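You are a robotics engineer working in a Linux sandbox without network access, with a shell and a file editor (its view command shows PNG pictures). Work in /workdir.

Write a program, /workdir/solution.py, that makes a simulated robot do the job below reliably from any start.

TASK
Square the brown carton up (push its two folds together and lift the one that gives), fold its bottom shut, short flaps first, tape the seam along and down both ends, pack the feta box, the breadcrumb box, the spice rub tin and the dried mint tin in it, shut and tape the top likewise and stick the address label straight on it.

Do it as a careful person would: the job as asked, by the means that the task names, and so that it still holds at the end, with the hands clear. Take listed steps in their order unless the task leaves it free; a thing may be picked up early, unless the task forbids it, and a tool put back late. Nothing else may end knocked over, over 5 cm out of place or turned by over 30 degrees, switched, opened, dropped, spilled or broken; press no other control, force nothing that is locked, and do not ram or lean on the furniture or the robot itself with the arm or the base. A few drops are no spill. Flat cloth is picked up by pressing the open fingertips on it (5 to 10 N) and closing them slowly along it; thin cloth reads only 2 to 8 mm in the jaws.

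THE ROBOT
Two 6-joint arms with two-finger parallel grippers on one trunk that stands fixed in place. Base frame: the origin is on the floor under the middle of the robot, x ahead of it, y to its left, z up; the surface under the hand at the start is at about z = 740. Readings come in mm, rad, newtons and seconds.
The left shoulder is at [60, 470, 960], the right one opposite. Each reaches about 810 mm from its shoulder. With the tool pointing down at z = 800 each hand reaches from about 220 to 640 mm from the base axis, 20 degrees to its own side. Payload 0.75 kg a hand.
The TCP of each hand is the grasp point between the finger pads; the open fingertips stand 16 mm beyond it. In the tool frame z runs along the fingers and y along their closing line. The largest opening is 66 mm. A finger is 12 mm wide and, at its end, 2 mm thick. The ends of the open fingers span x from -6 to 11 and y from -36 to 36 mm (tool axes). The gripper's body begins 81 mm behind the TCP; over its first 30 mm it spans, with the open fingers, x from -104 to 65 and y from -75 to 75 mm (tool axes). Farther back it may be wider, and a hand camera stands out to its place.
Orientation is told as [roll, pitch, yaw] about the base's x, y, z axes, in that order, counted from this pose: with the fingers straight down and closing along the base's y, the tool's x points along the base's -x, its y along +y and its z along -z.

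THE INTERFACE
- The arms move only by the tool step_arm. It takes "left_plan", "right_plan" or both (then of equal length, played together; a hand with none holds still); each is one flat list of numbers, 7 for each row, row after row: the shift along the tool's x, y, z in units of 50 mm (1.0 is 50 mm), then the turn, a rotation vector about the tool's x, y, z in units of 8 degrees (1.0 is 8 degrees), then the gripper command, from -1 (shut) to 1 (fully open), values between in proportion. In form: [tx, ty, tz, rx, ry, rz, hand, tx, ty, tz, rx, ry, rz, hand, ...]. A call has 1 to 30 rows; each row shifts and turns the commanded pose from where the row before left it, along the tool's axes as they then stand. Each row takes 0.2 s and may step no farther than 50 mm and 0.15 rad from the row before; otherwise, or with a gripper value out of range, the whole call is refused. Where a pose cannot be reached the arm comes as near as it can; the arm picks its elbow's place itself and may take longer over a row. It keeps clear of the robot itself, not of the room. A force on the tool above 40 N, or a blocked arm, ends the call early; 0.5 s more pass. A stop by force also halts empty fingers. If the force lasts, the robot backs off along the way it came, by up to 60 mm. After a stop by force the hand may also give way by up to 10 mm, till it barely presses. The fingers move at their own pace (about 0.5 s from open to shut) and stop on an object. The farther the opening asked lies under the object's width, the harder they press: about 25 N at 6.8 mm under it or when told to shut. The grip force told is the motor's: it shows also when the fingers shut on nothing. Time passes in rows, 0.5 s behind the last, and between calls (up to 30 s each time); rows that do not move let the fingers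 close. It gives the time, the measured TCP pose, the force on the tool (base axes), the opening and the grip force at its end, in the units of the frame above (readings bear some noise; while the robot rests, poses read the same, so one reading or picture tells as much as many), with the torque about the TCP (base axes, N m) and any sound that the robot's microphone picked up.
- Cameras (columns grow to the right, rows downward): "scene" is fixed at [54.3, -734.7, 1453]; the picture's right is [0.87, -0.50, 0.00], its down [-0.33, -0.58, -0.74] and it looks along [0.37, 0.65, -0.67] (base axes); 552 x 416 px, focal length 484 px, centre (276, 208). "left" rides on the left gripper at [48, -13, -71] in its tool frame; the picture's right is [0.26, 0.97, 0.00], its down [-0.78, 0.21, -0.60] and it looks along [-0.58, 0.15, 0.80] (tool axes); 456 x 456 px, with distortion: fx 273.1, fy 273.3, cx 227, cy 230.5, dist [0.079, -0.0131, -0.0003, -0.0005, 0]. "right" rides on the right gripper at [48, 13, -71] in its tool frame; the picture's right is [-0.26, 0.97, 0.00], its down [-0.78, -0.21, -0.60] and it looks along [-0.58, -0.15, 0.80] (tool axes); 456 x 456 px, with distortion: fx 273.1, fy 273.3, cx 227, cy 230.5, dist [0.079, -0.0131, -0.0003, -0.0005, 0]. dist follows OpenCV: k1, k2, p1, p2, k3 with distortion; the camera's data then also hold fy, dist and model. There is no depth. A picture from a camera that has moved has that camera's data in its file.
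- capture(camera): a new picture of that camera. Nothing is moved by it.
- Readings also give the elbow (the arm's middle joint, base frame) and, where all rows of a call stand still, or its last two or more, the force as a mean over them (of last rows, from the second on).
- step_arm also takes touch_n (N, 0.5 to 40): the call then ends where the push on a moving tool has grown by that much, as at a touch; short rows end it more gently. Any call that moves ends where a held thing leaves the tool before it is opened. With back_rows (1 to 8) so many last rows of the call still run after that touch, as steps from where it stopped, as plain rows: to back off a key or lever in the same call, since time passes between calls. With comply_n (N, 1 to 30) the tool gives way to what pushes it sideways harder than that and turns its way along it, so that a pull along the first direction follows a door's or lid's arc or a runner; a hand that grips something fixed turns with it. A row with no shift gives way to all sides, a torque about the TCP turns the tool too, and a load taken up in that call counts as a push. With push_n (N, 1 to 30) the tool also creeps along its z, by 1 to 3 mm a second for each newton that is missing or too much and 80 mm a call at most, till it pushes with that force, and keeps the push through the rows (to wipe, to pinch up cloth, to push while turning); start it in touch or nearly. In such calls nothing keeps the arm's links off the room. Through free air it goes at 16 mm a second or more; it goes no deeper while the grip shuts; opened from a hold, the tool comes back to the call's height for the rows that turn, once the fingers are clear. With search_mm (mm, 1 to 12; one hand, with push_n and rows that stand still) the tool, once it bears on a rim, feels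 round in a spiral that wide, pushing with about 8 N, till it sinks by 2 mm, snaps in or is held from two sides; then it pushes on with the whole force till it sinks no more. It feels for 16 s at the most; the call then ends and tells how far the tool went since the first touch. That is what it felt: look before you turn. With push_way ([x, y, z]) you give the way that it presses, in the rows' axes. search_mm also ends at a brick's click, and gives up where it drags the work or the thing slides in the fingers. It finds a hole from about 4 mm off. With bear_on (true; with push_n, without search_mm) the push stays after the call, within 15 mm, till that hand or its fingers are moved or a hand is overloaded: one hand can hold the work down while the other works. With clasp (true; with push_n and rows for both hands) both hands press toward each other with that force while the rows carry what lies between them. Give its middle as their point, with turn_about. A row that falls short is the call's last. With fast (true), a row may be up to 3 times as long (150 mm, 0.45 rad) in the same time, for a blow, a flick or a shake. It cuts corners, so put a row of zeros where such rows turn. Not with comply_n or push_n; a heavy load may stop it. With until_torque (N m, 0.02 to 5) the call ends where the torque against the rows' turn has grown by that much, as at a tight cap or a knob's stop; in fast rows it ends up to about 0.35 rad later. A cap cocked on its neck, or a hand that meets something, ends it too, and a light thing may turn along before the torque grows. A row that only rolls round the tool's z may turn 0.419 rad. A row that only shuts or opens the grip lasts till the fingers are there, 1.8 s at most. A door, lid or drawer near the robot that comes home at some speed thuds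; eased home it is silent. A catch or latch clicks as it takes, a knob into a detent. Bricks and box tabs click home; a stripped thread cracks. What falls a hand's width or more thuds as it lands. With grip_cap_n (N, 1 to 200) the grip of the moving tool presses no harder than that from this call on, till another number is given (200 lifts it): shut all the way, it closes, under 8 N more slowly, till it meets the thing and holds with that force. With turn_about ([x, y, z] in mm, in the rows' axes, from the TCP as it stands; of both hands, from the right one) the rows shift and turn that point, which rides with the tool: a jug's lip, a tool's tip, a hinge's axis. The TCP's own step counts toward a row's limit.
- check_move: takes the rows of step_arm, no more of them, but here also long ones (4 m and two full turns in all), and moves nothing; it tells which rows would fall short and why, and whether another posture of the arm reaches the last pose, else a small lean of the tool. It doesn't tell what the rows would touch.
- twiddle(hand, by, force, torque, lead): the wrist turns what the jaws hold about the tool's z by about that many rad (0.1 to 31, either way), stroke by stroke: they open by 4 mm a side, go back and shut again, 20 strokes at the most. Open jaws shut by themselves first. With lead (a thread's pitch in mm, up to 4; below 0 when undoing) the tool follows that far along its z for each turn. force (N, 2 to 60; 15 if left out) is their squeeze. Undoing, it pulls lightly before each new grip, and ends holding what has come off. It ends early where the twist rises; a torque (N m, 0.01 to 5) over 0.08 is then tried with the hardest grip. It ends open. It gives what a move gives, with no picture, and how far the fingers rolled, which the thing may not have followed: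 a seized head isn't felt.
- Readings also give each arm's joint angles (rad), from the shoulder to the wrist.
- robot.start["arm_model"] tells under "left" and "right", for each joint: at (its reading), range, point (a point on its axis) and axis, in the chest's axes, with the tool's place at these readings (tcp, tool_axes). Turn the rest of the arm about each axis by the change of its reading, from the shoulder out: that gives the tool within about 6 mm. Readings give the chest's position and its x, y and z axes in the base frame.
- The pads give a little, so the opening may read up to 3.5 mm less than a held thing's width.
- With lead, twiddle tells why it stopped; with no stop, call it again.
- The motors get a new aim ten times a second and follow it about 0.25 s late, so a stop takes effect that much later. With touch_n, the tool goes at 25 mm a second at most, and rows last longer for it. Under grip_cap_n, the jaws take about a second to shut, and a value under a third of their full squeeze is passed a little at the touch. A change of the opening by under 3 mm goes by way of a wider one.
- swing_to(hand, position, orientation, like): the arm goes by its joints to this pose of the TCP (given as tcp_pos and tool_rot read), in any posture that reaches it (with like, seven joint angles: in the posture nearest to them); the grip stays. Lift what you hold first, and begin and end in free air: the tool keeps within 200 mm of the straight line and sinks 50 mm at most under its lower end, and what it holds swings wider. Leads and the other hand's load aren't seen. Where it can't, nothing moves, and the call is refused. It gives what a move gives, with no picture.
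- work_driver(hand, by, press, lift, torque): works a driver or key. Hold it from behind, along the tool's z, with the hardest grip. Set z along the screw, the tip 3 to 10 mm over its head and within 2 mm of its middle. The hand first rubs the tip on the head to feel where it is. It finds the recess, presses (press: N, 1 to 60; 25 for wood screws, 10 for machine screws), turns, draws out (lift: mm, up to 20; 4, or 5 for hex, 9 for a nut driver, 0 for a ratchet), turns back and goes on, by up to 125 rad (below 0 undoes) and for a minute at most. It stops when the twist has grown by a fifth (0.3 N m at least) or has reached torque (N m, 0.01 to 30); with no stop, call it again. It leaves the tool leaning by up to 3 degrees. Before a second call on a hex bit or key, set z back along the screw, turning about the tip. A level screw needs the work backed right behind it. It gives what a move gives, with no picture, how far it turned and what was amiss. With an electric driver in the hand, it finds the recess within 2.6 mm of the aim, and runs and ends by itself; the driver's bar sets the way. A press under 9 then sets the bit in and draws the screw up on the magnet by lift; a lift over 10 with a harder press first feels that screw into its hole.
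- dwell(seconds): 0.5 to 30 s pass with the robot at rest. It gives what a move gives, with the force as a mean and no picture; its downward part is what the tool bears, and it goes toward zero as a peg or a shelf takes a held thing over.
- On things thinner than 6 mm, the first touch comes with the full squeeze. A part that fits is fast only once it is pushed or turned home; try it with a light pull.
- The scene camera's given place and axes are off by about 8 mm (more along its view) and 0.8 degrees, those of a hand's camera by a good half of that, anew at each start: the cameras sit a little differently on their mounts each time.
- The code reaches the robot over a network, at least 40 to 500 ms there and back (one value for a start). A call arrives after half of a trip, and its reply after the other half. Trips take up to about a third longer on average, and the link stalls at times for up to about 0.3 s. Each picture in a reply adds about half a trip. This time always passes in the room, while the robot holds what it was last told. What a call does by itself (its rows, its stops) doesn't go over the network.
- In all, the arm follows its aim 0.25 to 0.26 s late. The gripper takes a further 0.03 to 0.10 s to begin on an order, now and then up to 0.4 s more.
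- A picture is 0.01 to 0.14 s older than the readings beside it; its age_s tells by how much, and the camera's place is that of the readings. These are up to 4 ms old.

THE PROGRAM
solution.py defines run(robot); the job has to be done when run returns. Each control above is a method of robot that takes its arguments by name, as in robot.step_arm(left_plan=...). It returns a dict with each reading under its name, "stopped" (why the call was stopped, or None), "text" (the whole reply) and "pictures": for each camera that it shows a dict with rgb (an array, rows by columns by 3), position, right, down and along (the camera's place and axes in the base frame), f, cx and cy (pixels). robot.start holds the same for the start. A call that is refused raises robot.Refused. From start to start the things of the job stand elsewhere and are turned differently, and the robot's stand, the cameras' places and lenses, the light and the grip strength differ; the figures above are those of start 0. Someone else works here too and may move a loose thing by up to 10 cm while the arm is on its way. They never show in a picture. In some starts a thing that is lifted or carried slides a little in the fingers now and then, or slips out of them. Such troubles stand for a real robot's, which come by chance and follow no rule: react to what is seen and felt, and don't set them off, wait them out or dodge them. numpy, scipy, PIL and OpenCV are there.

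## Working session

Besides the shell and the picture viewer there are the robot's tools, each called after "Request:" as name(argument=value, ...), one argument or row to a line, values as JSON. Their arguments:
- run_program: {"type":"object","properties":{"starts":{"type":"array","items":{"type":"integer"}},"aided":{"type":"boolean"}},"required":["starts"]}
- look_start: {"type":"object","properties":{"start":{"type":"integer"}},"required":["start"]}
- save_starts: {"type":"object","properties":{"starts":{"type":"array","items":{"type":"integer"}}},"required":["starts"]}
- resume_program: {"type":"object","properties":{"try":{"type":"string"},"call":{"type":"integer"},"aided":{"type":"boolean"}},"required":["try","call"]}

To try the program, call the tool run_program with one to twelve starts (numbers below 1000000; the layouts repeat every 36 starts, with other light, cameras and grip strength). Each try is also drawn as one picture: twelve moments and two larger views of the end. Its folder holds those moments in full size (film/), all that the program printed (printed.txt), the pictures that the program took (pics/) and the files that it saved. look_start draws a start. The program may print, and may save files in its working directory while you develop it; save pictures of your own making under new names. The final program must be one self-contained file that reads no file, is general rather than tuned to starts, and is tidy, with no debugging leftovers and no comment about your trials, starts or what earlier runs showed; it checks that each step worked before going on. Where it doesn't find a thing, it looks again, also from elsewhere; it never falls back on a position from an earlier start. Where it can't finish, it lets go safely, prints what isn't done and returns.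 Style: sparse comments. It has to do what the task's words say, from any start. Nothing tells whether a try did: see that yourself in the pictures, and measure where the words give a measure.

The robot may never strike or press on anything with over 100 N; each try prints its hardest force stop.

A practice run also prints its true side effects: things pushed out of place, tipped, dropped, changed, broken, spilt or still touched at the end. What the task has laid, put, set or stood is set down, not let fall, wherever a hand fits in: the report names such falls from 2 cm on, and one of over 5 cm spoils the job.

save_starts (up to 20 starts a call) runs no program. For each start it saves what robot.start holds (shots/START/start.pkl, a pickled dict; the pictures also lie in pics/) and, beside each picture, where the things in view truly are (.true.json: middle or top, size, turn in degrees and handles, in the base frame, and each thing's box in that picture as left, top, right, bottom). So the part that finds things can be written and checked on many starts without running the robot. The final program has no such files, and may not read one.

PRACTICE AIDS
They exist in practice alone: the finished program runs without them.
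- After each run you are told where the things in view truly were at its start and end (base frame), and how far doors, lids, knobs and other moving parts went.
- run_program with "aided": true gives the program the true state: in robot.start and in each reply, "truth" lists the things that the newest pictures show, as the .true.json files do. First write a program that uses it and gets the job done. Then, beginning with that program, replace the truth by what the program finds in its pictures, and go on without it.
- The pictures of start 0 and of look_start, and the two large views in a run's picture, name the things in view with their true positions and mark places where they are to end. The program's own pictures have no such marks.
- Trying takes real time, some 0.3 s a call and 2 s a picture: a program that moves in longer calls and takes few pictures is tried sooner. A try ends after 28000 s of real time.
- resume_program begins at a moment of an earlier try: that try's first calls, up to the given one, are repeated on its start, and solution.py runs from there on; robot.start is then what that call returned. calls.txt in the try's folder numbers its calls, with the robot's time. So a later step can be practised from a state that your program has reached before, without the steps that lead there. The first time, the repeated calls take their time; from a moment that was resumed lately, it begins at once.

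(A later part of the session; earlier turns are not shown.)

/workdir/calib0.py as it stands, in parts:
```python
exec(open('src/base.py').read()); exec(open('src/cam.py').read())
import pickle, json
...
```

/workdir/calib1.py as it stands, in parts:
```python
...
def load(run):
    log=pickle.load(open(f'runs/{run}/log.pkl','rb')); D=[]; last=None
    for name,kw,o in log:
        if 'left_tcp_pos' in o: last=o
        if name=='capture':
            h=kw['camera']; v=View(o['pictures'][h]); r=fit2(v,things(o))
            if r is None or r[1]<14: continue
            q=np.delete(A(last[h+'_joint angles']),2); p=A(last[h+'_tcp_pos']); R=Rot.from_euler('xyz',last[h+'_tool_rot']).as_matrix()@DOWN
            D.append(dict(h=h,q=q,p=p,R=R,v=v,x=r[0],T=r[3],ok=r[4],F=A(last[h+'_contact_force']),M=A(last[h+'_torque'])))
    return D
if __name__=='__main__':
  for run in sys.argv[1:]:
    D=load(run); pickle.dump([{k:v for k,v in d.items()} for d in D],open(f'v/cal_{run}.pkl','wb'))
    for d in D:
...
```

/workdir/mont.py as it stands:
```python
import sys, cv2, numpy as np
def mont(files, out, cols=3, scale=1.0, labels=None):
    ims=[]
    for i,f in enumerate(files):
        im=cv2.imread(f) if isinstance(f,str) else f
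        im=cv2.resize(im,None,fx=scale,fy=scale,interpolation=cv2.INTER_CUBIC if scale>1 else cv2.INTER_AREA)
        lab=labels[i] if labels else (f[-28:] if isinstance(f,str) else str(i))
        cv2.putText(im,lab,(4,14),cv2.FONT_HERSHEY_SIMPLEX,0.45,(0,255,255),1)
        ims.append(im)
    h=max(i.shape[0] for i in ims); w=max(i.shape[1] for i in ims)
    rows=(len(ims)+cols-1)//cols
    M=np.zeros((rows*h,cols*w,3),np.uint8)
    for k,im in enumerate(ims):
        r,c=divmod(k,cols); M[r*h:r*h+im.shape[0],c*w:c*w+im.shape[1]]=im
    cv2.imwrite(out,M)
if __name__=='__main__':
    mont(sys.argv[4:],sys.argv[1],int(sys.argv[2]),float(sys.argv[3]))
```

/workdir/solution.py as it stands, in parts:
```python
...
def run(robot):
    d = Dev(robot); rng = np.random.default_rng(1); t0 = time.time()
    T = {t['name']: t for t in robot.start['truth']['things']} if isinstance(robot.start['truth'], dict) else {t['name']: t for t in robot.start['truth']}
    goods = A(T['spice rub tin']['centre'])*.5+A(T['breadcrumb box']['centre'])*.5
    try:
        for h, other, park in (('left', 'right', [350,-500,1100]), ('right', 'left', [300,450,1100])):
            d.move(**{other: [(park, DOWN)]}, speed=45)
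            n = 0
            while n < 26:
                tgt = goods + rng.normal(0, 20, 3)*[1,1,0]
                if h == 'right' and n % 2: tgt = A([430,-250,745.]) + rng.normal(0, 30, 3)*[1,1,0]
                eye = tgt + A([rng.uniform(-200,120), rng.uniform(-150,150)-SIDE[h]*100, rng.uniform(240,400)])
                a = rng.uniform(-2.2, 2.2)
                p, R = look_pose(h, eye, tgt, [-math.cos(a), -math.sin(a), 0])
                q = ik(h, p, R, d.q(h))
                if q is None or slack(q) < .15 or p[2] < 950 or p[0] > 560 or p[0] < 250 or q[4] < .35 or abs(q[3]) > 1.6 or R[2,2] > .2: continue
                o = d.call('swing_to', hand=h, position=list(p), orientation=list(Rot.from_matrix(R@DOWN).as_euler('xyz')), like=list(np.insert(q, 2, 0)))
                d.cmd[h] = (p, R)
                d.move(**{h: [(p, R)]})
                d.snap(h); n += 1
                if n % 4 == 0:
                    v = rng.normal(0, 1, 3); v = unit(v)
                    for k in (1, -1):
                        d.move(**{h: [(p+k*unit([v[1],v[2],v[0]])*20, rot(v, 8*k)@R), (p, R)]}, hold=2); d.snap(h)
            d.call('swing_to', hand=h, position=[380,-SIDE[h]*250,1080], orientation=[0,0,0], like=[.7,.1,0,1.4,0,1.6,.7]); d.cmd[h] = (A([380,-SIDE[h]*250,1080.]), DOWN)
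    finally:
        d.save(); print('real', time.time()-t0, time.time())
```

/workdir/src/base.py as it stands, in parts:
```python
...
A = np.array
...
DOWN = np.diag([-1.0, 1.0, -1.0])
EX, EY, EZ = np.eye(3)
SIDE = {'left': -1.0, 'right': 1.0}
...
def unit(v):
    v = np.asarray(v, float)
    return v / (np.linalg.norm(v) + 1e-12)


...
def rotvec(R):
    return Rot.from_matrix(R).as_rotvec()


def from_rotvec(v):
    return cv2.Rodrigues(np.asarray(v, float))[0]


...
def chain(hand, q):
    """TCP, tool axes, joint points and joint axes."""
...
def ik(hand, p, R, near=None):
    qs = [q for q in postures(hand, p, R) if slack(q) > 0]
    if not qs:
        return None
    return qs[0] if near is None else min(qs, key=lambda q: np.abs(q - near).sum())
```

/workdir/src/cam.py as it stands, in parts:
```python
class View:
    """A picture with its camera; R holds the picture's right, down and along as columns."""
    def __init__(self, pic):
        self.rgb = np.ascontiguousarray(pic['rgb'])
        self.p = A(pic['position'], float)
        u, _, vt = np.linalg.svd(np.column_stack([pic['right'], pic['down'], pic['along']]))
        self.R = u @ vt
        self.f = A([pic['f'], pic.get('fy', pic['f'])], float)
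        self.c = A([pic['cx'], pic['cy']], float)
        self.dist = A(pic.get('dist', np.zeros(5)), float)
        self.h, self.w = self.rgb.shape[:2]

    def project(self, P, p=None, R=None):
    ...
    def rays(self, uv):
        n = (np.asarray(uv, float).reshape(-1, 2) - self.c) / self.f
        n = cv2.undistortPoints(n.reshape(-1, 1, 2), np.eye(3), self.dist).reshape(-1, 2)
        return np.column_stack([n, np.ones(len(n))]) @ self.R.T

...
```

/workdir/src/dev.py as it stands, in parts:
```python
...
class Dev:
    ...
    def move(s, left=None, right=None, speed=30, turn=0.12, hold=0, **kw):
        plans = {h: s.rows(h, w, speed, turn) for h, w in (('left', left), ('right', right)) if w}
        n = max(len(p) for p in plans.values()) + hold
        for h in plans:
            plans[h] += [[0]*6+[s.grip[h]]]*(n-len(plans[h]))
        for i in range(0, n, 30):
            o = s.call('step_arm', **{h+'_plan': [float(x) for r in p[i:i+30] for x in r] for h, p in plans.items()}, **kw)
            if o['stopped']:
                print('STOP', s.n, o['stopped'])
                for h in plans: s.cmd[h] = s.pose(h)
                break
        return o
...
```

```bash
cd /workdir; cat > ba.py <<'E'
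exec(open('src/base.py').read()); exec(open('src/cam.py').read())
import pickle, sys, itertools
from scipy.sparse import lil_matrix, csr_matrix, coo_matrix
from scipy.sparse.linalg import spsolve
np.set_printoptions(suppress=True, linewidth=170)
def load(run):
    log=pickle.load(open(f'runs/{run}/log.pkl','rb')); D=[]; last=None
    for name,kw,o in log:
        if 'left_tcp_pos' in o: last=o
        if name=='capture':
            h=kw['camera']; v=View(o['pictures'][h])
            q=np.delete(A(last[h+'_joint angles']),2); p=A(last[h+'_tcp_pos']); R=Rot.from_euler('xyz',last[h+'_tool_rot']).as_matrix()@DOWN
            D.append(dict(h=h,q=q,p=p,R=R,v=v,F=A(last[h+'_contact_force']),M=A(last[h+'_torque']),truth=o['truth']))
    return D
def feats(d,mask):
    v=d['v']; xs=np.arange(200,760,.8); ys=np.arange(-520,480,.8)
    P=np.stack([*np.meshgrid(xs,ys),np.full((len(ys),len(xs)),775.)],-1)
    uv=v.project(P).astype(np.float32); g=cv2.cvtColor(v.rgb,cv2.COLOR_RGB2GRAY)
    im=cv2.remap(g,uv[...,0],uv[...,1],cv2.INTER_CUBIC); m=cv2.remap(mask,uv[...,0],uv[...,1],cv2.INTER_NEAREST)
    m[((P-v.p)@v.R[:,2])<50]=0
    m=cv2.erode(m,np.ones((13,13)))
    k,de=cv2.SIFT_create(contrastThreshold=0.02).detectAndCompute(im,m)
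    xy=A([x.pt for x in k])*.8+[200,-520]
    d['xy']=xy; d['uv']=v.project(np.column_stack([xy,np.full(len(xy),775.)])); d['de']=de; d['ang']=A([x.angle for x in k])
def tracks(D):
    par={}
    def find(a):
        while par.setdefault(a,a)!=a: par[a]=par[par[a]]; a=par[a]
        return a
    bf=cv2.BFMatcher()
    for i,j in itertools.combinations(range(len(D)),2):
        a,b=D[i],D[j]
        ms=[(m.queryIdx,m.trainIdx) for m,n in bf.knnMatch(a['de'],b['de'],2) if m.distance<.7*n.distance]
        if len(ms)<15: continue
        ms=A(ms); ok=(np.linalg.norm(a['xy'][ms[:,0]]-b['xy'][ms[:,1]],axis=1)<110)&(abs((a['ang'][ms[:,0]]-b['ang'][ms[:,1]]+180)%360-180)<25); ms=ms[ok]
        if len(ms)<15: continue
        n=[(x['v'].rays(x['uv'][ms[:,k]])@x['v'].R)[:,:2] for k,x in enumerate((a,b))]
        E,ok=cv2.findEssentialMat(n[0],n[1],np.eye(3),cv2.RANSAC,.99,1/273)
        if ok is None or ok.sum()<12: continue
        for m in ms[ok.ravel()>0]: par[find((i,m[0]))]=find((j,m[1]))
    G={}
    for k in list(par): G.setdefault(find(k),[]).append(k)
    return [g for g in G.values() if len(g)>=4 and len({i for i,_ in g})==len(g)]
def skew(v):
    z=np.zeros(len(v)); return np.stack([z,-v[:,2],v[:,1],v[:,2],z,-v[:,0],-v[:,1],v[:,0],z],1).reshape(-1,3,3)
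def solve(D,TR):
    ci=A([i for g in TR for i,_ in g]); pi=A([k for k,g in enumerate(TR) for _ in g])
    nrm=A([(D[i]['v'].rays(D[i]['uv'][m])@D[i]['v'].R)[0,:2] for g in TR for i,m in g])
    X=A([[*np.mean([D[i]['xy'][m] for i,m in g],0),770] for g in TR])
    C=A([d['v'].p for d in D]); R=A([d['v'].R for d in D]); C0,R0=C.copy(),R.copy(); nc,npt=len(D),len(TR)
    for it,sc in enumerate([20,10,5,3,2,1,1,.7,.7,.5,.5,.5,.5,.5]):
        w=X[pi]-C[ci]; Y=np.einsum('nij,ni->nj',R[ci],w); r=(Y[:,:2]/Y[:,2:]-nrm)*273
        J=np.zeros((len(r),2,3)); J[:,0,0]=J[:,1,1]=1/Y[:,2]; J[:,:,2]=-Y[:,:2]/Y[:,2:]**2; J=273*J@R[ci].transpose(0,2,1)
        W=1/np.sqrt(1+(r**2).sum(1)/sc**2)/.5
        JJ=np.concatenate([-J,J@skew(w),J],2)*W[:,None,None]
        cols=np.concatenate([ci[:,None]*6+np.arange(6),nc*6+pi[:,None]*3+np.arange(3)],1)
        M=coo_matrix((JJ.ravel(),(np.repeat(np.arange(2*len(r)),9),np.repeat(cols,2,0).ravel())),shape=(2*len(r),nc*6+npt*3)).tocsr()
        pw=np.r_[np.tile([1/6]*3+[1/.04]*3,nc),np.full(npt*3,1/300)]
        pr=np.r_[np.column_stack([C-C0,Rot.from_matrix(R@R0.transpose(0,2,1)).as_rotvec()]).ravel(),np.zeros(npt*3)]
        from scipy.sparse import diags
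        dx=spsolve((M.T@M+diags(pw**2)).tocsc(),-(M.T@(r*W[:,None]).ravel()+pw**2*pr))
        c=dx[:nc*6].reshape(-1,6); C=C+c[:,:3]; R=Rot.from_rotvec(c[:,3:]).as_matrix()@R; X=X+dx[nc*6:].reshape(-1,3)
    e=np.linalg.norm(r,axis=1); print('obs',len(e),'pts',npt,'median',np.median(e))
    for k,d in enumerate(D): d['C']=C[k]; d['RC']=R[k]; d['n']=int((e[ci==k]<1).sum())
    return X,A([np.median(e[pi==k]) for k in range(npt)]),dict(ci=ci,pi=pi,nrm=nrm,e=e)
if __name__=='__main__':
  for run in sys.argv[1:]:
    D=load(run)
    masks={h:(cv2.dilate((np.median([d['v'].rgb.max(2) for d in D if d['h']==h],0)<70).astype(np.uint8),np.ones((7,7)))==0).astype(np.uint8)*255 for h in SIDE}
    for d in D: feats(d,masks[d['h']])
    TR=tracks(D); X,e,obs=solve(D,TR)
    for d in D: d.pop('de')
    pickle.dump((D,X,e,obs),open(f'v/cal_{run}.pkl','wb'))
    for d in D:
        v=d['v']; dR=d['RC']@v.R.T; dt=d['C']+dR@(d['p']-v.p)-d['p']; x=np.degrees(rotvec(dR))
        if run==sys.argv[1]: print(d['h'][0],np.degrees(d['q']).round(0),'tcp',dt.round(0),'rot',x.round(1),'tool',(d['R'].T@x).round(1),d['n'])
E
time python3 ba.py 004_start9 004_start16
```

```text
obs 12680 pts 1541 median 0.22174868489206317
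l [25. 36. 63. 49. 83. 93.] tcp [ 3. -2.  3.] rot [-2.9 -1.1 -1.5] tool [-0.   2.2  2.6] 126
l [20. 27. 90. 61. 76. 56.] tcp [ 5. -4.  5.] rot [-2.7 -1.7 -0.4] tool [1.3 1.8 2.3] 108
l [ 44.  13. 101.  36.  51.  69.] tcp [ 3. -5.  3.] rot [-1.5 -0.  -1.5] tool [0.4 1.5 1.4] 112
l [ 16.  -1. 121.  77.  55.  65.] tcp [ 7. -1.  5.] rot [-1.  -2.2  0.1] tool [1.1 1.3 1.8] 230
l [ 16.  -1. 121.  77.  55.  65.] tcp [ 7. -1.  5.] rot [-1.  -2.2  0. ] tool [1.1 1.3 1.8] 265
l [ 16.  -2. 122.  78.  55.  65.] tcp [ 7. -1.  5.] rot [-1.  -2.3  0.1] tool [1.1 1.3 1.8] 275
l [ 31.  25.  73.  10.  98. -56.] tcp [-7. -3.  1.] rot [-3.   1.9 -2.4] tool [ 2.  -1.9  3.2] 179
l [ 50.  10.  78.  11. 101.  16.] tcp [-4. -5.  2.] rot [-2.1  2.3 -2.8] tool [2.4 1.1 3.3] 217
l [36. 20. 74. 26. 98.  2.] tcp [-4. -5.  4.] rot [-3.1  1.  -2.4] tool [2.5 0.2 3.2] 232
l [ 56.   3.  95. -23.  83. -48.] tcp [-6.  1. -4.] rot [ 0.3  3.3 -2.2] tool [ 2.4 -1.3  2.8] 290
l [ 56.   1.  96. -24.  82. -47.] tcp [-5.  1. -4.] rot [ 0.4  3.3 -2.3] tool [ 2.5 -1.3  2.9] 274
l [ 56.   3.  95. -23.  82. -48.] tcp [-5.  1. -4.] rot [ 0.3  3.2 -2.2] tool [ 2.4 -1.3  2.8] 291
l [ 17.  19.  81.  38. 109.  -5.] tcp [-2. -6.  6.] rot [-4.1 -0.4 -1.4] tool [ 2.5 -0.2  3.6] 258
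l [23. 32. 76. 55. 76. 89.] tcp [ 4. -2.  4.] rot [-2.7 -1.5 -0.9] tool [0.2 2.1 2.4] 146
l [ 68.  26.  76. -37.  90. -60.] tcp [-3.  5. -5.] rot [ 1.3  4.1 -1.5] tool [ 2.3 -2.1  3.4] 235
l [ 64.  28.  68. -23. 103. -45.] tcp [-5.  2. -3.] rot [ 0.1  4.4 -2.1] tool [ 2.7 -1.4  3.8] 151
l [ 64.  28.  68. -22. 103. -44.] tcp [-5.  2. -3.] rot [ 0.   4.4 -2.1] tool [ 2.7 -1.4  3.8] 148
l [ 64.  29.  67. -23. 104. -44.] tcp [-5.  2. -2.] rot [ 0.1  4.5 -2.1] tool [ 2.8 -1.4  3.9] 145
l [22. 28. 92. 66. 75. 50.] tcp [ 6. -3.  6.] rot [-2.7 -1.9 -0.1] tool [1.7 1.6 2.4] 95
l [22. 20. 90. 50. 91. 16.] tcp [ 1. -6.  7.] rot [-3.6 -1.  -0.7] tool [2.5 0.5 2.9] 255
l [ 32. -13. 119.  44.  69.  21.] tcp [ 1. -8.  7.] rot [-2.3 -0.7 -1.4] tool [1.9 0.6 2. ] 234
l [43. 24. 65. 29. 80. 99.] tcp [ 2. -3.  2.] rot [-2.   0.3 -2.5] tool [-0.5  2.1  2.4] 204
l [43. 27. 63. 29. 81. 99.] tcp [ 2. -3.  2.] rot [-2.1  0.3 -2.5] tool [-0.5  2.2  2.5] 171
l [43. 24. 65. 28. 80. 99.] tcp [ 3. -3.  2.] rot [-1.9  0.3 -2.5] tool [-0.6  2.   2.4] 171
l [38.  9. 93. 26. 85. 16.] tcp [-2. -7.  4.] rot [-2.8  0.9 -2.1] tool [2.3 0.9 2.6] 245
l [ 61.  -6. 117.  12.  28. 106.] tcp [ 5. -3.  3.] rot [ 0.3  0.1 -1.2] tool [-0.7  0.5  0.9] 215
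l [ 39.  29.  59.  33.  79. 107.] tcp [ 3. -2.  2.] rot [-2.  -0.1 -2.4] tool [-0.7  1.9  2.4] 139
l [43. 14. 86. 21. 85. 19.] tcp [-3. -6.  3.] rot [-2.5  1.3 -2.3] tool [2.3 1.1 2.7] 260
l [43. 12. 87. 21. 85. 19.] tcp [-3. -6.  3.] rot [-2.4  1.3 -2.3] tool [2.2 1.  2.6] 264
l [43. 14. 86. 21. 86. 18.] tcp [-3. -6.  4.] rot [-2.6  1.3 -2.3] tool [2.3 1.1 2.7] 252
l [ 38.  32.  52.  34.  89. 107.] tcp [ 2. -2.  2.] rot [-2.4  0.1 -2.6] tool [-0.8  2.1  2.7] 117
l [ 45.  36.  47.  13. 117.   3.] tcp [-4. -3.  1.] rot [-2.8  2.6 -2.9] tool [2.6 0.5 4. ] 205
l [52. 22. 77. 19. 76. 67.] tcp [ 0. -5.  2.] rot [-1.8  1.3 -2.4] tool [0.6 2.3 2.3] 236
l [ 42.   0. 102.   3.  82. -31.] tcp [-7. -5.  0.] rot [-1.7  2.1 -2.4] tool [ 2.4 -0.8  2.6] 251
l [ 42.  -0. 102.   3.  82. -31.] tcp [-7. -5.  0.] rot [-1.7  2.1 -2.4] tool [ 2.4 -0.8  2.6] 268
l [ 41.  -1. 103.   3.  83. -31.] tcp [-7. -5.  0.] rot [-1.7  2.1 -2.4] tool [ 2.5 -0.8  2.6] 273
l [ 55.  24.  67.   5. 102.  16.] tcp [-4. -4.  1.] rot [-1.8  3.  -2.7] tool [2.5 1.2 3.5] 226
l [ 67.  22.  78. -25. 101. -30.] tcp [-5.  2. -3.] rot [ 0.3  4.4 -1.9] tool [ 2.9 -0.8  3.8] 207
r [ 69.  28.  64. -30.  92. -49.] tcp [1. 6. 4.] rot [-0.3  0.3  3.1] tool [ 0.9 -0.7 -2.9] 126
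r [ 47.  10.  86. -20. 107. -34.] tcp [5. 1. 0.] rot [0.6 0.5 2.9] tool [ 0.8 -0.7 -2.8] 69
r [47. 32. 51. 36. 94. 50.] tcp [-2.  1. -2.] rot [ 1.7 -1.5  1.3] tool [-0.8 -0.6 -2.3] 183
r [ 46.  -5. 122. -32.  69. -47.] tcp [4. 5. 2.] rot [-0.3  0.6  3.4] tool [ 1.  -0.7 -3.3] 51
r [ 46.  -5. 122. -32.  69. -48.] tcp [4. 5. 2.] rot [-0.3  0.5  3.4] tool [ 1.  -0.6 -3.3] 44
r [ 46.  -5. 123. -33.  69. -48.] tcp [4. 5. 2.] rot [-0.3  0.6  3.4] tool [ 1.  -0.6 -3.3] 42
r [41. 29. 67. 48. 78. 54.] tcp [-3.  1. -3.] rot [ 1.2 -2.   0.9] tool [-0.7 -0.6 -2.3] 174
r [ 25.   9.  87. -20.  81. -91.] tcp [ 5.  2. -2.] rot [-0.5 -0.3  3. ] tool [ 1.1  0.4 -2.9] 56
r [33. 34. 65. 62. 75. 76.] tcp [-4.  2. -4.] rot [ 0.5 -2.3  0.2] tool [-0.8 -0.6 -2.1] 98
r [-32.  -1. 143.  69.  85.  10.] tcp [-4.  0. -4.] rot [-2.1 -0.9  0.9] tool [ 1.2 -1.3 -1.7] 67
r [-32.  -3. 144.  70.  86.   9.] tcp [-4. -0. -4.] rot [-2.1 -0.9  0.9] tool [ 1.2 -1.3 -1.7] 61
r [-32.  -1. 144.  70.  85.   9.] tcp [-5.  0. -4.] rot [-2.1 -0.9  0.9] tool [ 1.2 -1.3 -1.7] 75
r [ 43.  47.  38.  32.  64. 146.] tcp [-5.  4.  0.] rot [ 0.3 -2.7  1. ] tool [-1.1  0.8 -2.5] 113
r [ 32.   1. 105.   3.  94. -19.] tcp [ 4. -2. -1.] rot [ 0.9 -0.3  2.7] tool [ 0.5 -0.5 -2.8] 71
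r [ 65.  20.  79.  -2.  36. 154.] tcp [-7.  4.  4.] rot [ 0.6 -2.5  2.1] tool [-0.7  1.5 -2.9] 97
r [ 63.   8. 115. -34.  85.  -8.] tcp [3. 4. 1.] rot [0.2 1.3 3. ] tool [ 0.5 -1.4 -2.9] 26
r [ 63.   6. 115. -35.  86.  -8.] tcp [3. 4. 1.] rot [0.3 1.3 3.1] tool [ 0.5 -1.5 -2.9] 24
r [ 63.   8. 114. -34.  86.  -9.] tcp [3. 4. 1.] rot [0.2 1.4 3. ] tool [ 0.5 -1.4 -2.9] 26
r [ 23.  49.  67.  71. 101.  21.] tcp [-6.  2. -7.] rot [ 0.5 -1.6  0. ] tool [ 0.2 -0.7 -1.5] 100
r [ 31.  15.  80.   8. 100.  26.] tcp [ 1. -1. -2.] rot [ 1.  -0.9  2.4] tool [-0.2 -1.  -2.6] 24
r [ 66.  31.  52. -13. 111. -19.] tcp [2. 3. 1.] rot [0.7 0.4 2.8] tool [ 0.3 -1.  -2.7] 92
r [  0.  -6. 133.  53.  64.  -0.] tcp [-2. -4. -4.] rot [-1.  -1.8  1.7] tool [ 0.8 -0.4 -2.5] 89
r [  0.  -6. 133.  53.  63.   0.] tcp [-2. -4. -5.] rot [-1.  -1.8  1.8] tool [ 0.7 -0.4 -2.6] 73
r [ -0.  -8. 133.  53.  64.  -1.] tcp [-2. -4. -5.] rot [-1.  -1.8  1.7] tool [ 0.8 -0.4 -2.5] 86
r [ 58.  11. 107.  40.  21.  77.] tcp [-5.  1.  2.] rot [ 0.5 -2.7  1.6] tool [-1.2  0.3 -2.9] 170
r [ 11.   4. 103.   9.  85. -53.] tcp [ 6. -2. -2.] rot [-0.  -0.6  2.9] tool [ 0.6  0.5 -2.9] 81
r [ 33.   3. 111.  71.  61.  32.] tcp [-2. -0. -3.] rot [-0.2 -2.3  0.6] tool [ 0.1 -0.8 -2.2] 108
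r [ -1.   3. 112.  55.  71.  58.] tcp [-2. -1. -5.] rot [-1.1 -2.   1.1] tool [-0.3 -1.  -2.3] 49
r [ -1.   4. 112.  54.  71.  59.] tcp [-2. -1. -5.] rot [-1.2 -2.   1. ] tool [-0.3 -1.1 -2.3] 46
r [ -2.   2. 114.  55.  70.  58.] tcp [-2. -1. -4.] rot [-1.3 -2.   1. ] tool [-0.3 -1.1 -2.3] 52
r [42. 29. 80. 50. 68. 48.] tcp [-4. -0. -3.] rot [ 0.9 -2.   1.2] tool [-0.4 -0.6 -2.4] 177
r [37. 15. 86. 12. 90. 35.] tcp [ 1. -0. -1.] rot [ 1.1 -1.   2.3] tool [-0.3 -0.9 -2.6] 27
r [ 58.  54.  25.  17. 107.  32.] tcp [-2.  1. -1.] rot [ 1.8 -0.5  2.1] tool [-0.8 -0.8 -2.5] 150
r [ -4. -38. 142.  61.  53.  65.] tcp [ 0. -2. -2.] rot [-2.1 -1.7  0.5] tool [-0.6 -1.  -2.5] 111
r [ -4. -39. 143.  61.  52.  65.] tcp [ 0. -2. -2.] rot [-2.1 -1.7  0.4] tool [-0.6 -1.  -2.5] 117
r [ -4. -38. 143.  61.  53.  65.] tcp [-0. -2. -2.] rot [-2.1 -1.7  0.5] tool [-0.6 -1.  -2.5] 112
r [47. 17. 87. 51. 54. 69.] tcp [-3.  1. -1.] rot [ 0.6 -2.5  0.9] tool [-0.9 -0.5 -2.6] 183
r [ -5.   2. 102.  14.  96. -54.] tcp [ 4. -4. -3.] rot [-0.2 -0.8  2.6] tool [ 0.8  0.7 -2.5] 56
obs 12683 pts 1418 median 0.22579805702254702
real	2m5.206s
user	2m34.144s
sys	0m8.272s
```

```bash
cd /workdir; cat > calib2.py <<'E'
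exec(open('ba.py').read().split("if __name__")[0])
def grav(h,q):
    p,R,P,ax=chain(h,q); S,E,W=P[1],P[2],P[3]
    ms=[((S+E)/2,.8,1),((E+W)/2,.9,2),(W+R[:,2]*80,.9,5)]
    return A([sum(np.cross(c-P[j],[0,0,-9.81*m])@ax[j] for c,m,k in ms if k>=j)/1000 for j in range(6)])
def model(d,x,use):
    h,q=d['h'],d['q']; dq=np.radians(x[:6]).copy()
    if 'c' in use: dq+=np.radians(x[12:18])*d['g']
    if 's' in use: dq+=np.radians(x[18:24])*np.sin(q)+np.radians(x[24:30])*np.cos(q)
    if 'k' in use: dq+=np.radians(x[36:42])*np.sign(d['g'])*(abs(d['g'])>1e-6)
    p0,R0,P,ax=chain(h,q); p1,R1,P1,ax1=chain(h,q+dq)
    if 'l' in use: p1=p1+x[30]*unit(P1[2]-P1[1])+x[31]*unit(P1[3]-P1[2])+x[32]*ax1[1]+x[33]*EX+x[34]*EY+x[35]*EZ
    v=d['v']; cl=d['R'].T@(v.p-d['p']); Rl=d['R'].T@v.R
    Rt=R1@R0.T@d['R']; pt=d['p']+p1-p0
    return pt+Rt@(cl+x[6:9]), Rt@from_rotvec(np.radians(x[9:12]))@Rl
for run in sys.argv[1:]:
    D,X,e,obs=pickle.load(open(f'v/cal_{run}.pkl','rb')); D=[d for d in D if d['n']>40]
    for d in D: d['g']=grav(d['h'],d['q'])
    for use in ['','c','cl','cls']:
        def res(x):
            G=from_rotvec(np.radians(x[-4:-1])); out=[]; c0=A([400,0,900.])
            for d in D:
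                C,R=model(d,x[:42] if d['h']=='left' else x[42:84],use)
                Cm=c0+(1+x[-1]/100)*G@(d['C']-c0)+x[-7:-4]; Rm=G@d['RC']
                out.append(np.r_[(Cm+Rm[:,2]*300-C-R[:,2]*300)/.5,(Cm-C)/1.5,np.degrees(rotvec(Rm@R.T))/.2])
            return A(out)
        x=least_squares(lambda x:np.r_[res(x).ravel(),x/10],np.zeros(91),loss='soft_l1',max_nfev=12).x; r=res(x)
        print(run,use,'rms far',(r[:,:3].std()*.5).round(2),'cam',(r[:,3:6].std()*1.5).round(2),'deg',(r[:,6:].std()*.2).round(3),'gauge',x[-7:].round(1))
        for k in (0,42): print('   b',x[k:k+6].round(1),'m',x[k+6:k+12].round(1),'c',x[k+12:k+18].round(2),*(['l',x[k+30:k+36].round(1)] if 'l' in use else []),*(['s',x[k+18:k+30].round(1)] if 's' in use else []))
E
time python3 calib2.py 004_start9 004_start16
```

```text
004_start9  rms far 0.45 cam 0.76 deg 0.103 gauge [ 0.9  1.7  0.2 -0.  -0.5 -0.1 -0.2]
   b [-0.7 -0.  -0.   2.   0.5 -1.5] m [ 0.2 -0.8  1.7  0.2 -0.1  2.1] c [ 0.  0. -0. -0.  0. -0.]
   b [ 0.8 -0.1  0.2 -1.  -1.5 -1.9] m [ 0.5 -2.2 -0.5 -0.5  0.1  0.1] c [-0. -0. -0.  0.  0. -0.]
004_start9 c rms far 0.75 cam 1.75 deg 0.288 gauge [ 0.1  0.3  0.2 -0.1 -0.3  0.1 -0.4]
   b [-0.3  0.1 -0.1  1.9  0.4 -1.5] m [-0.1 -0.3  0.2  0.6 -0.1  1.8] c [ 0.    0.02 -0.01 -0.34  0.01  0.  ]
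   b [ 0.8 -0.1  0.1 -1.  -1.2 -1.1] m [ 0.1 -0.5 -0.  -0.1  0.1 -0.6] c [ 0.    0.01 -0.01  0.3   0.02  0.  ]
004_start9 cl rms far 0.7 cam 1.73 deg 0.289 gauge [ 0.   0.2  0.2 -0.1 -0.3  0.1 -0.4]
   b [-0.3  0.1 -0.1  1.9  0.4 -1.4] m [-0.1 -0.4  0.2  0.7 -0.1  1.8] c [ 0.    0.02 -0.01 -0.33  0.02  0.  ] l [-0.1 -0.   0.   0.1  0.  -0.1]
   b [ 0.8 -0.1  0.1 -0.9 -1.1 -1. ] m [ 0.1 -0.5 -0.  -0.1  0.1 -0.6] c [ 0.    0.01 -0.02  0.28  0.01  0.  ] l [-0.2 -0.  -0.2 -0.2 -0.2 -0.1]
004_start9 cls rms far 0.57 cam 1.48 deg 0.265 gauge [ 0.   0.2  0.1 -0.1 -0.3 -0.  -0.2]
   b [-0.2  0.1 -0.1  1.5  0.2 -1.4] m [ 0.  -0.4  0.3  0.5  0.   1.8] c [-0.   -0.   -0.06 -0.01 -0.1  -0.  ] l [-0.1 -0.  -0.   0.1 -0.  -0.1] s [-0.4 -0.2  0.1  0.2  0.2 -0.  -0.   0.2  0.3  0.5  0.1 -0.3]
   b [ 0.4 -0.2  0.3 -0.8 -0.8 -1. ] m [ 0.1 -0.6 -0.1 -0.1  0.1 -0.5] c [ 0.    0.   -0.02 -0.05 -0.05 -0.  ] l [-0.2 -0.1 -0.3 -0.1 -0.2 -0. ] s [ 0.4  0.2  0.2 -0.2 -0.5  0.1  0.3 -0.2 -0.  -0.3 -0.3 -0.3]
004_start16  rms far 0.94 cam 2.63 deg 0.407 gauge [ 1.  -0.7  0.5 -0.  -0.8  0.   0.3]
   b [ 0.5 -0.4  0.5  0.4 -0.9 -3.1] m [-1.1  2.4 -0.8  0.  -1.   1.3] c [ 0. -0.  0.  0.  0. -0.]
   b [-0.9  0.   0.   3.5  0.3 -0.6] m [-0.9  0.9  0.2  0.1  0.2 -1.5] c [ 0. -0.  0.  0.  0. -0.]
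004_start16 c rms far 0.8 cam 3.25 deg 0.53 gauge [ 0.4 -0.3  0.3 -0.  -0.8  0.1  0.4]
   b [ 0.6 -1.1  0.2  0.4 -1.  -2.6] m [-0.7  1.4 -0.5 -0.1 -1.   1.5] c [-0.    0.1   0.13  0.43  0.11  0.  ]
   b [-0.8  0.1 -0.1  3.3  0.3 -0.8] m [-0.6  0.6  0.   0.1  0.1 -1.4] c [-0.    0.    0.03 -0.37 -0.05  0.  ]
004_start16 cl rms far 0.69 cam 2.94 deg 0.482 gauge [ 0.5 -0.3  0.3  0.  -0.8  0.2  0.5]
   b [ 0.6 -1.1  0.2  0.4 -1.  -2.7] m [-0.9  1.7 -0.6 -0.  -0.9  1.4] c [0.   0.1  0.1  0.37 0.11 0.  ] l [-0.5 -0.3  0.5 -0.4  0.5 -0.3]
   b [-0.8  0.1 -0.1  3.4  0.2 -0.7] m [-0.6  0.8 -0.   0.1  0.2 -1.5] c [ 0.    0.    0.01 -0.35 -0.11 -0.  ] l [-0.3 -0.2 -0.1 -0.1 -0.2 -0.1]
004_start16 cls rms far 0.36 cam 1.0 deg 0.175 gauge [ 1.7  0.1  0.7 -0.1 -0.9  0.1  0.7]
   b [ 0.3 -0.8  0.4  0.5 -0.5 -4.1] m [-2.8  5.1 -1.1  0.4 -0.6  0.4] c [-0.    0.04  0.09 -0.08 -0.4   0.  ] l [-1.2 -0.1  1.  -0.9  0.3 -0.7] s [ 0.4  0.5 -0.1 -0.1 -0.5 -0.1 -0.2 -0.4 -0.1 -0.   0.1 -0.1]
   b [-0.8 -0.   0.1  3.3  0.1 -0.3] m [-1.1  1.7 -0.   0.3  0.3 -2. ] c [-0.   -0.01 -0.06 -0.09 -0.47 -0.  ] l [ 0.  -0.8 -0.1 -0.8 -0.4 -0. ] s [ 0.   0.   0.   0.2 -0.   0.  -0.1  0.2  0.1  0.1  0.1  0. ]
real	1m36.219s
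user	1m42.677s
sys	0m0.288s
```

```bash
cd /workdir; python3 - <<'E'
s=open('calib2.py').read()
s=s.replace("x=least_squares(lambda x:np.r_[res(x).ravel(),x/10],np.zeros(91),loss='soft_l1',max_nfev=12).x; r=res(x)","""x=np.zeros(91); f=lambda x:np.r_[res(x).ravel(),x/10]
        for it in range(5):
            r=f(x)
            if it<2: J=np.column_stack([(f(x+1e-3*e)-r)/1e-3 for e in np.eye(91)])
            w=(1+r**2)**-.25 if it else np.ones(len(r)); x=x-np.linalg.lstsq(J*w[:,None],r*w,rcond=None)[0]
        r=res(x)""")
open('calib2.py','w').write(s)
E
time python3 calib2.py 004_start9 004_start16
```

```text
004_start9  rms far 0.26 cam 0.42 deg 0.058 gauge [ 3.9  2.4 -1.5 -0.1 -0.7 -0.1  0.1]
   b [-1.1 -0.  -0.   2.   0.3 -2.1] m [-0.2 -1.2  3.6 -0.1 -0.1  2. ] c [ 0. -0.  0.  0. -0. -0.]
   b [ 0.6  0.1 -0.1 -0.9 -1.5 -1.2] m [ 0.  -4.   1.3 -0.5  0.1 -0.9] c [ 0.  0.  0. -0. -0. -0.]
004_start9 c rms far 0.25 cam 0.41 deg 0.057 gauge [ 3.9  2.2 -1.6 -0.1 -0.7 -0.1  0. ]
   b [-1.   0.1  0.   2.   0.3 -1.8] m [-0.2 -0.9  3.8 -0.1 -0.1  2.3] c [ 0.   -0.01 -0.02  0.01 -0.    0.  ]
   b [ 0.6  0.  -0.2 -0.9 -1.5 -1.6] m [-0.  -3.7  1.3 -0.5  0.2 -0.5] c [-0.    0.    0.05  0.05 -0.06 -0.  ]
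004_start9 cl rms far 0.24 cam 0.4 deg 0.056 gauge [ 1.1  1.4 -0.8 -0.1 -0.7 -0.2 -0.5]
   b [-0.9  0.1  0.1  2.   0.3 -1.9] m [-0.2 -1.2  2.2 -0.1 -0.1  2. ] c [-0.   -0.01 -0.06 -0.02  0.02 -0.  ] l [-2.2 -2.3 -0.   0.3 -3.3 -0.2]
   b [ 0.6  0.1 -0.3 -0.9 -1.6 -1.6] m [-0.3 -3.8  0.8 -0.5  0.2 -0.5] c [-0.    0.    0.05  0.11  0.01 -0.  ] l [-1.6 -1.7 -0.1 -1.4  1.8  1.1]
004_start9 cls rms far 0.23 cam 0.38 deg 0.056 gauge [ 1.3  1.3 -0.7 -0.1 -0.7 -0.2 -0.5]
   b [-1.1  0.2  0.1  2.   0.3 -1.4] m [-0.3 -0.6  2.7 -0.1 -0.1  2.6] c [ 0.   -0.08 -0.02  0.15 -0.08 -0.  ] l [-1.2 -1.8 -0.   0.  -3.1 -0.7] s [ 0.1  0.3 -0.1  0.1  0.   0.   0.1  0.1  0.1  0.1  0.   0. ]
   b [ 0.5 -0.2 -0.3 -1.  -1.6 -2.4] m [-0.6 -3.1  1.  -0.5  0.2  0.3] c [ 0.    0.06  0.05  0.15 -0.01  0.  ] l [-2.  -1.8  0.2 -1.3  1.7  1.5] s [ 0.  -0.3 -0.1  0.   0.   0.  -0.  -0.  -0.1  0.1  0.   0.1]
004_start16  rms far 0.3 cam 0.56 deg 0.099 gauge [ 8.  -1.7 -1.5 -0.1 -1.  -0.4  0.8]
   b [-0.1  0.2 -0.3  0.4 -0.9 -5.7] m [-3.9  5.8 -1.   0.1 -0.3 -0.1] c [ 0. -0.  0.  0. -0. -0.]
   b [-1.5  0.2 -0.3  3.4  0.1  1.4] m [-1.1  0.3  1.7  0.4  0.4 -3.7] c [-0. -0. -0.  0. -0.  0.]
004_start16 c rms far 0.27 cam 0.56 deg 0.092 gauge [ 7.8 -1.3 -0.7 -0.1 -1.  -0.3  0.9]
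   b [-0.1 -0.  -0.2  0.4 -0.9 -4.8] m [-3.6  6.4 -1.3  0.2 -0.3  0.7] c [ 0.    0.02  0.01  0.08  0.1  -0.  ]
   b [-1.4  0.1 -0.3  3.3  0.1  1.5] m [-0.9  0.3  1.3  0.4  0.3 -3.8] c [ 0.    0.01 -0.   -0.31 -0.4   0.  ]
004_start16 cl rms far 0.24 cam 0.5 deg 0.084 gauge [ 3.1 -0.8 -0.1 -0.2 -1.  -0.3  0.1]
   b [-0.  -0.1 -0.2  0.4 -0.9 -5.7] m [-4.   5.7 -2.5  0.2 -0.4 -0.3] c [ 0.    0.01 -0.01 -0.06 -0.03 -0.  ] l [-2.6 -2.3 -0.3 -1.7 -2.4 -0.7]
   b [-1.4  0.4 -0.3  3.3  0.1  1.2] m [-1.4  0.4  0.5  0.4  0.3 -3.6] c [-0.   -0.01 -0.03 -0.27 -0.34 -0.  ] l [-2.3 -3.1  0.6 -1.3  3.3  0.9]
004_start16 cls rms far 0.22 cam 0.49 deg 0.082 gauge [ 3.2 -0.7 -0.5 -0.2 -1.  -0.2  0.2]
   b [-0.1 -0.3 -0.   0.3 -1.  -5.7] m [-4.   5.7 -2.3  0.2 -0.4 -0.3] c [-0.    0.09 -0.02  0.24 -0.02  0.  ] l [-2.8 -2.  -0.4 -1.9 -2.  -0.1] s [ 0.1 -0.5 -0.1  0.2  0.  -0.1  0.1 -0.1 -0.   0.1  0.   0. ]
   b [-1.4  0.  -0.1  3.3  0.3  0.7] m [-1.7  0.9  0.9  0.5  0.4 -3. ] c [-0.    0.01 -0.06  0.05 -0.36  0.  ] l [-1.9 -2.8  0.5 -1.2  2.7  0.6] s [ 0.  -0.1 -0.   0.2 -0.2  0.   0.   0.2  0.   0.1 -0.   0. ]
real	0m19.755s
user	0m20.628s
sys	0m0.331s
```

```bash
cd /workdir
cat > servo1.py <<'E'
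exec(open('src/base.py').read())
import pickle, sys
np.set_printoptions(suppress=True, linewidth=170)
def replay(run):
    log=pickle.load(open(f'runs/{run}/log.pkl','rb')); cmd={}; out=[]; qc={}
    for name,kw,o in log:
        if name=='start':
            for h in SIDE: cmd[h]=(A(o[h+'_tcp_pos']),Rot.from_euler('xyz',o[h+'_tool_rot']).as_matrix()@DOWN); qc[h]=[np.delete(A(o[h+'_joint angles']),2)]
            continue
        if name=='swing_to':
            h=kw['hand']; cmd[h]=(A(kw['position']),Rot.from_euler('xyz',kw['orientation']).as_matrix()@DOWN); qc[h].append(ik(h,*cmd[h],np.delete(A(o[h+'_joint angles']),2))); hs=[h]
        elif name=='step_arm':
            hs=[h for h in SIDE if h+'_plan' in kw]
            for h in hs:
                p,R=cmd[h]
                for r in A(kw[h+'_plan']).reshape(-1,7):
                    p=p+R@r[:3]*50; R=R@from_rotvec(r[3:6]*math.radians(8)); qc[h].append(ik(h,p,R,qc[h][-1]))
                cmd[h]=(p,R)
        else: continue
        for h in hs: out.append(dict(h=h,name=name,qc=A(qc[h]),q=np.delete(A(o[h+'_joint angles']),2),F=A(o[h+'_contact_force']),M=A(o[h+'_torque'])))
    return out
import matplotlib; matplotlib.use('Agg'); import matplotlib.pyplot as plt
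fig,ax=plt.subplots(3,6,figsize=(20,10))
for run,mk in (('004_start9','o'),('004_start16','x')):
  for d in replay(run):
    if d['name']!='step_arm': continue
    h,q=d['h'],d['q']; e=np.degrees(d['qc'][-1]-q); p,R,P,axs=chain(h,q); S,E,W=P[1],P[2],P[3]
    ms=[((S+E)/2,.8,1),((E+W)/2,.9,2),(W+R[:,2]*80,.9,5)]
    g=-A([sum(np.cross(c-P[j],[0,0,-9.81*m])@axs[j] for c,m,k in ms if k>=j)/1000 for j in range(6)])
    tau=A([(np.cross(p-P[j],d['F'])/1000+d['M'])@axs[j] for j in range(6)])
    for j in range(6):
        x=np.degrees(d['qc'][:,j]); y=x[0]
        for v in x: y=np.clip(y,v-1,v+1)
        c=plt.cm.coolwarm((x[-1]-y+1)/2)
        ax[0,j].plot(g[j] if j not in (0,5) else q[j],e[j],mk,color=c); ax[1,j].plot(e[j],tau[j],mk,color=c); ax[2,j].plot(x[-1]-y,e[j],mk,color='g' if h=='left' else 'k')
plt.tight_layout(); plt.savefig('v/a.png',dpi=80)
E
python3 servo1.py
```

```text
Traceback (most recent call last):
  File "/workdir/servo1.py", line 22, in <module>
    import matplotlib; matplotlib.use('Agg'); import matplotlib.pyplot as plt
    ^^^^^^^^^^^^^^^^^
ModuleNotFoundError: No module named 'matplotlib'
```

```bash
cd /workdir; pip list 2>/dev/null | tr '\n' ';' | tr -s ' '; cat > plot.py <<'E'
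import cv2, numpy as np
class Fig:
    def __init__(s,r,c,w=300,h=240): s.r,s.c,s.w,s.h=r,c,w,h; s.d={}
    def add(s,i,j,x,y,col=(0,0,0),line=False): s.d.setdefault((i,j),[]).append((np.atleast_1d(x).astype(float),np.atleast_1d(y).astype(float),col,line))
    def save(s,f):
        M=np.full((s.r*s.h,s.c*s.w,3),255,np.uint8)
        for (i,j),L in s.d.items():
            X=np.concatenate([l[0] for l in L]); Y=np.concatenate([l[1] for l in L]); x0,x1,y0,y1=X.min(),X.max()+1e-9,Y.min(),Y.max()+1e-9
            T=lambda x,y:np.column_stack([j*s.w+40+(x-x0)/(x1-x0)*(s.w-50),(i+1)*s.h-20-(y-y0)/(y1-y0)*(s.h-30)]).astype(int)
            a,b=T(np.array([x0,x1]),np.array([y0,y1])); cv2.rectangle(M,tuple(a),tuple(b),(180,180,180))
            if y0<0<y1: cv2.polylines(M,[T(np.array([x0,x1]),np.zeros(2))],False,(210,210,210))
            for t,p in ((x0,(a[0],a[1]+14)),(x1,(b[0]-36,a[1]+14)),(y0,(a[0]-38,a[1])),(y1,(a[0]-38,b[1]+8))): cv2.putText(M,f'{t:.3g}',p,0,.38,(0,0,0))
            for x,y,col,line in L:
                P=T(x,y)
                if line: cv2.polylines(M,[P],False,col)
                else:
                    for p in P: cv2.circle(M,tuple(p),2,col,-1)
        cv2.imwrite(f,M)
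E
python3 - <<'E'
s=open('servo1.py').read()
s=s[:s.index('import matplotlib')]+"from plot import Fig\nf=Fig(3,6,260,220)\n"+s[s.index("for run,mk"):s.index("        c=plt")]+"""        u=(x[-1]-y+1)/2; c=(int(255*(1-u)),0 if mk=='o' else 150,int(255*u))
        f.add(0,j,g[j] if j not in (0,5) else q[j],e[j],c); f.add(1,j,e[j],tau[j],c); f.add(2,j,x[-1]-y,e[j],(0,160,0) if h=='left' else (0,0,0))
f.save('v/a.png')
"""
open('servo1.py','w').write(s)
E
python3 servo1.py
```

```text
(no output)
```

View /workdir/v/a.png

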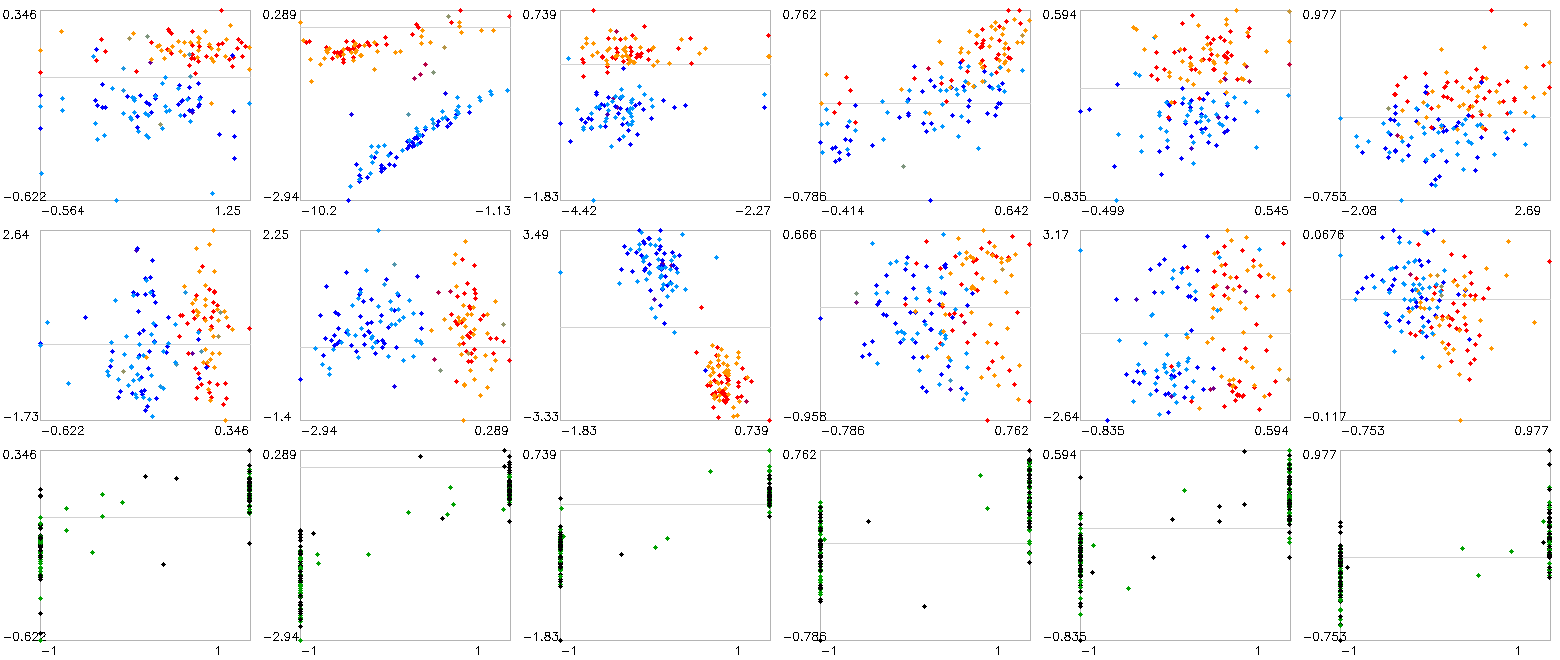

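```bash
cd /workdir; cat > servo2.py <<'E'
exec(open('servo1.py').read().split('from plot')[0])
rows=[]
for run in ('004_start9','004_start16'):
  for d in replay(run):
    if d['name']!='step_arm': continue
    h,q=d['h'],d['q']; e=np.degrees(d['qc'][-1]-q); p,R,P,axs=chain(h,q); S,E,W=P[1],P[2],P[3]
    ms=[((S+E)/2,.8,1),((E+W)/2,.9,2),(W+R[:,2]*80,.9,5)]
    g=-A([sum(np.cross(c-P[j],[0,0,-9.81*m])@axs[j] for c,m,k in ms if k>=j)/1000 for j in range(6)])
    x=np.degrees(d['qc']); y=x[0]
    for v in x: y=np.clip(y,v-1.5,v+1.5)
    rows.append((run,h,g,(x[-1]-y)/1.5,e))
for key in [(r,h) for r in ('004_start9','004_start16') for h in SIDE]+[None]:
    Rr=[r for r in rows if key is None or r[:2]==key]; print(key)
    for j in range(6):
        g=A([r[2][j] for r in Rr]); s=A([r[3][j] for r in Rr]); e=A([r[4][j] for r in Rr]); ok=abs(s)>.99
        M=np.column_stack([g,s,s*abs(g)])[ok]; e=e[ok]
        w=np.ones(len(e))
        for i in range(8):
            c=np.linalg.lstsq(M*w[:,None],e*w,rcond=1e-6)[0]; r=M@c-e; w=1/np.sqrt(1+(r/.15)**2)
        if key is None or j in (1,2): print('  ',j,c.round(3),'mad',np.median(abs(r)).round(2), 'mean', [round(e[M[:,1]*k>0].mean(),2) for k in (1,-1)])
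E
python3 servo2.py
```

```text
('004_start9', 'left')
   1 [0.194 0.551 0.074] mad 0.06 mean [np.float64(-0.39), np.float64(-2.18)]
   2 [0.065 0.354 0.019] mad 0.11 mean [np.float64(0.22), np.float64(-0.67)]
('004_start9', 'right')
   1 [0.194 0.462 0.095] mad 0.04 mean [np.float64(-0.26), np.float64(-1.82)]
   2 [ 0.068  0.452 -0.022] mad 0.09 mean [np.float64(0.14), np.float64(-0.66)]
('004_start16', 'left')
   1 [0.183 0.594 0.05 ] mad 0.08 mean [np.float64(-0.35), np.float64(-1.75)]
   2 [ 0.068 -0.011  0.107] mad 0.09 mean [np.float64(0.16), np.float64(-0.65)]
('004_start16', 'right')
   1 [0.19  0.496 0.08 ] mad 0.07 mean [np.float64(-0.36), np.float64(-1.79)]
   2 [ 0.052 -0.013  0.109] mad 0.09 mean [np.float64(0.18), np.float64(-0.66)]
None
   0 [0.    0.148 0.   ] mad 0.04 mean [np.float64(0.15), np.float64(-0.16)]
   1 [0.193 0.492 0.082] mad 0.07 mean [np.float64(-0.34), np.float64(-1.9)]
   2 [0.064 0.108 0.077] mad 0.1 mean [np.float64(0.18), np.float64(-0.66)]
   3 [0.575 0.066 0.267] mad 0.12 mean [np.float64(0.39), np.float64(-0.06)]
   4 [0.047 0.197 0.201] mad 0.1 mean [np.float64(0.24), np.float64(-0.24)]
   5 [0.    0.178 0.   ] mad 0.13 mean [np.float64(0.2), np.float64(-0.18)]
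```

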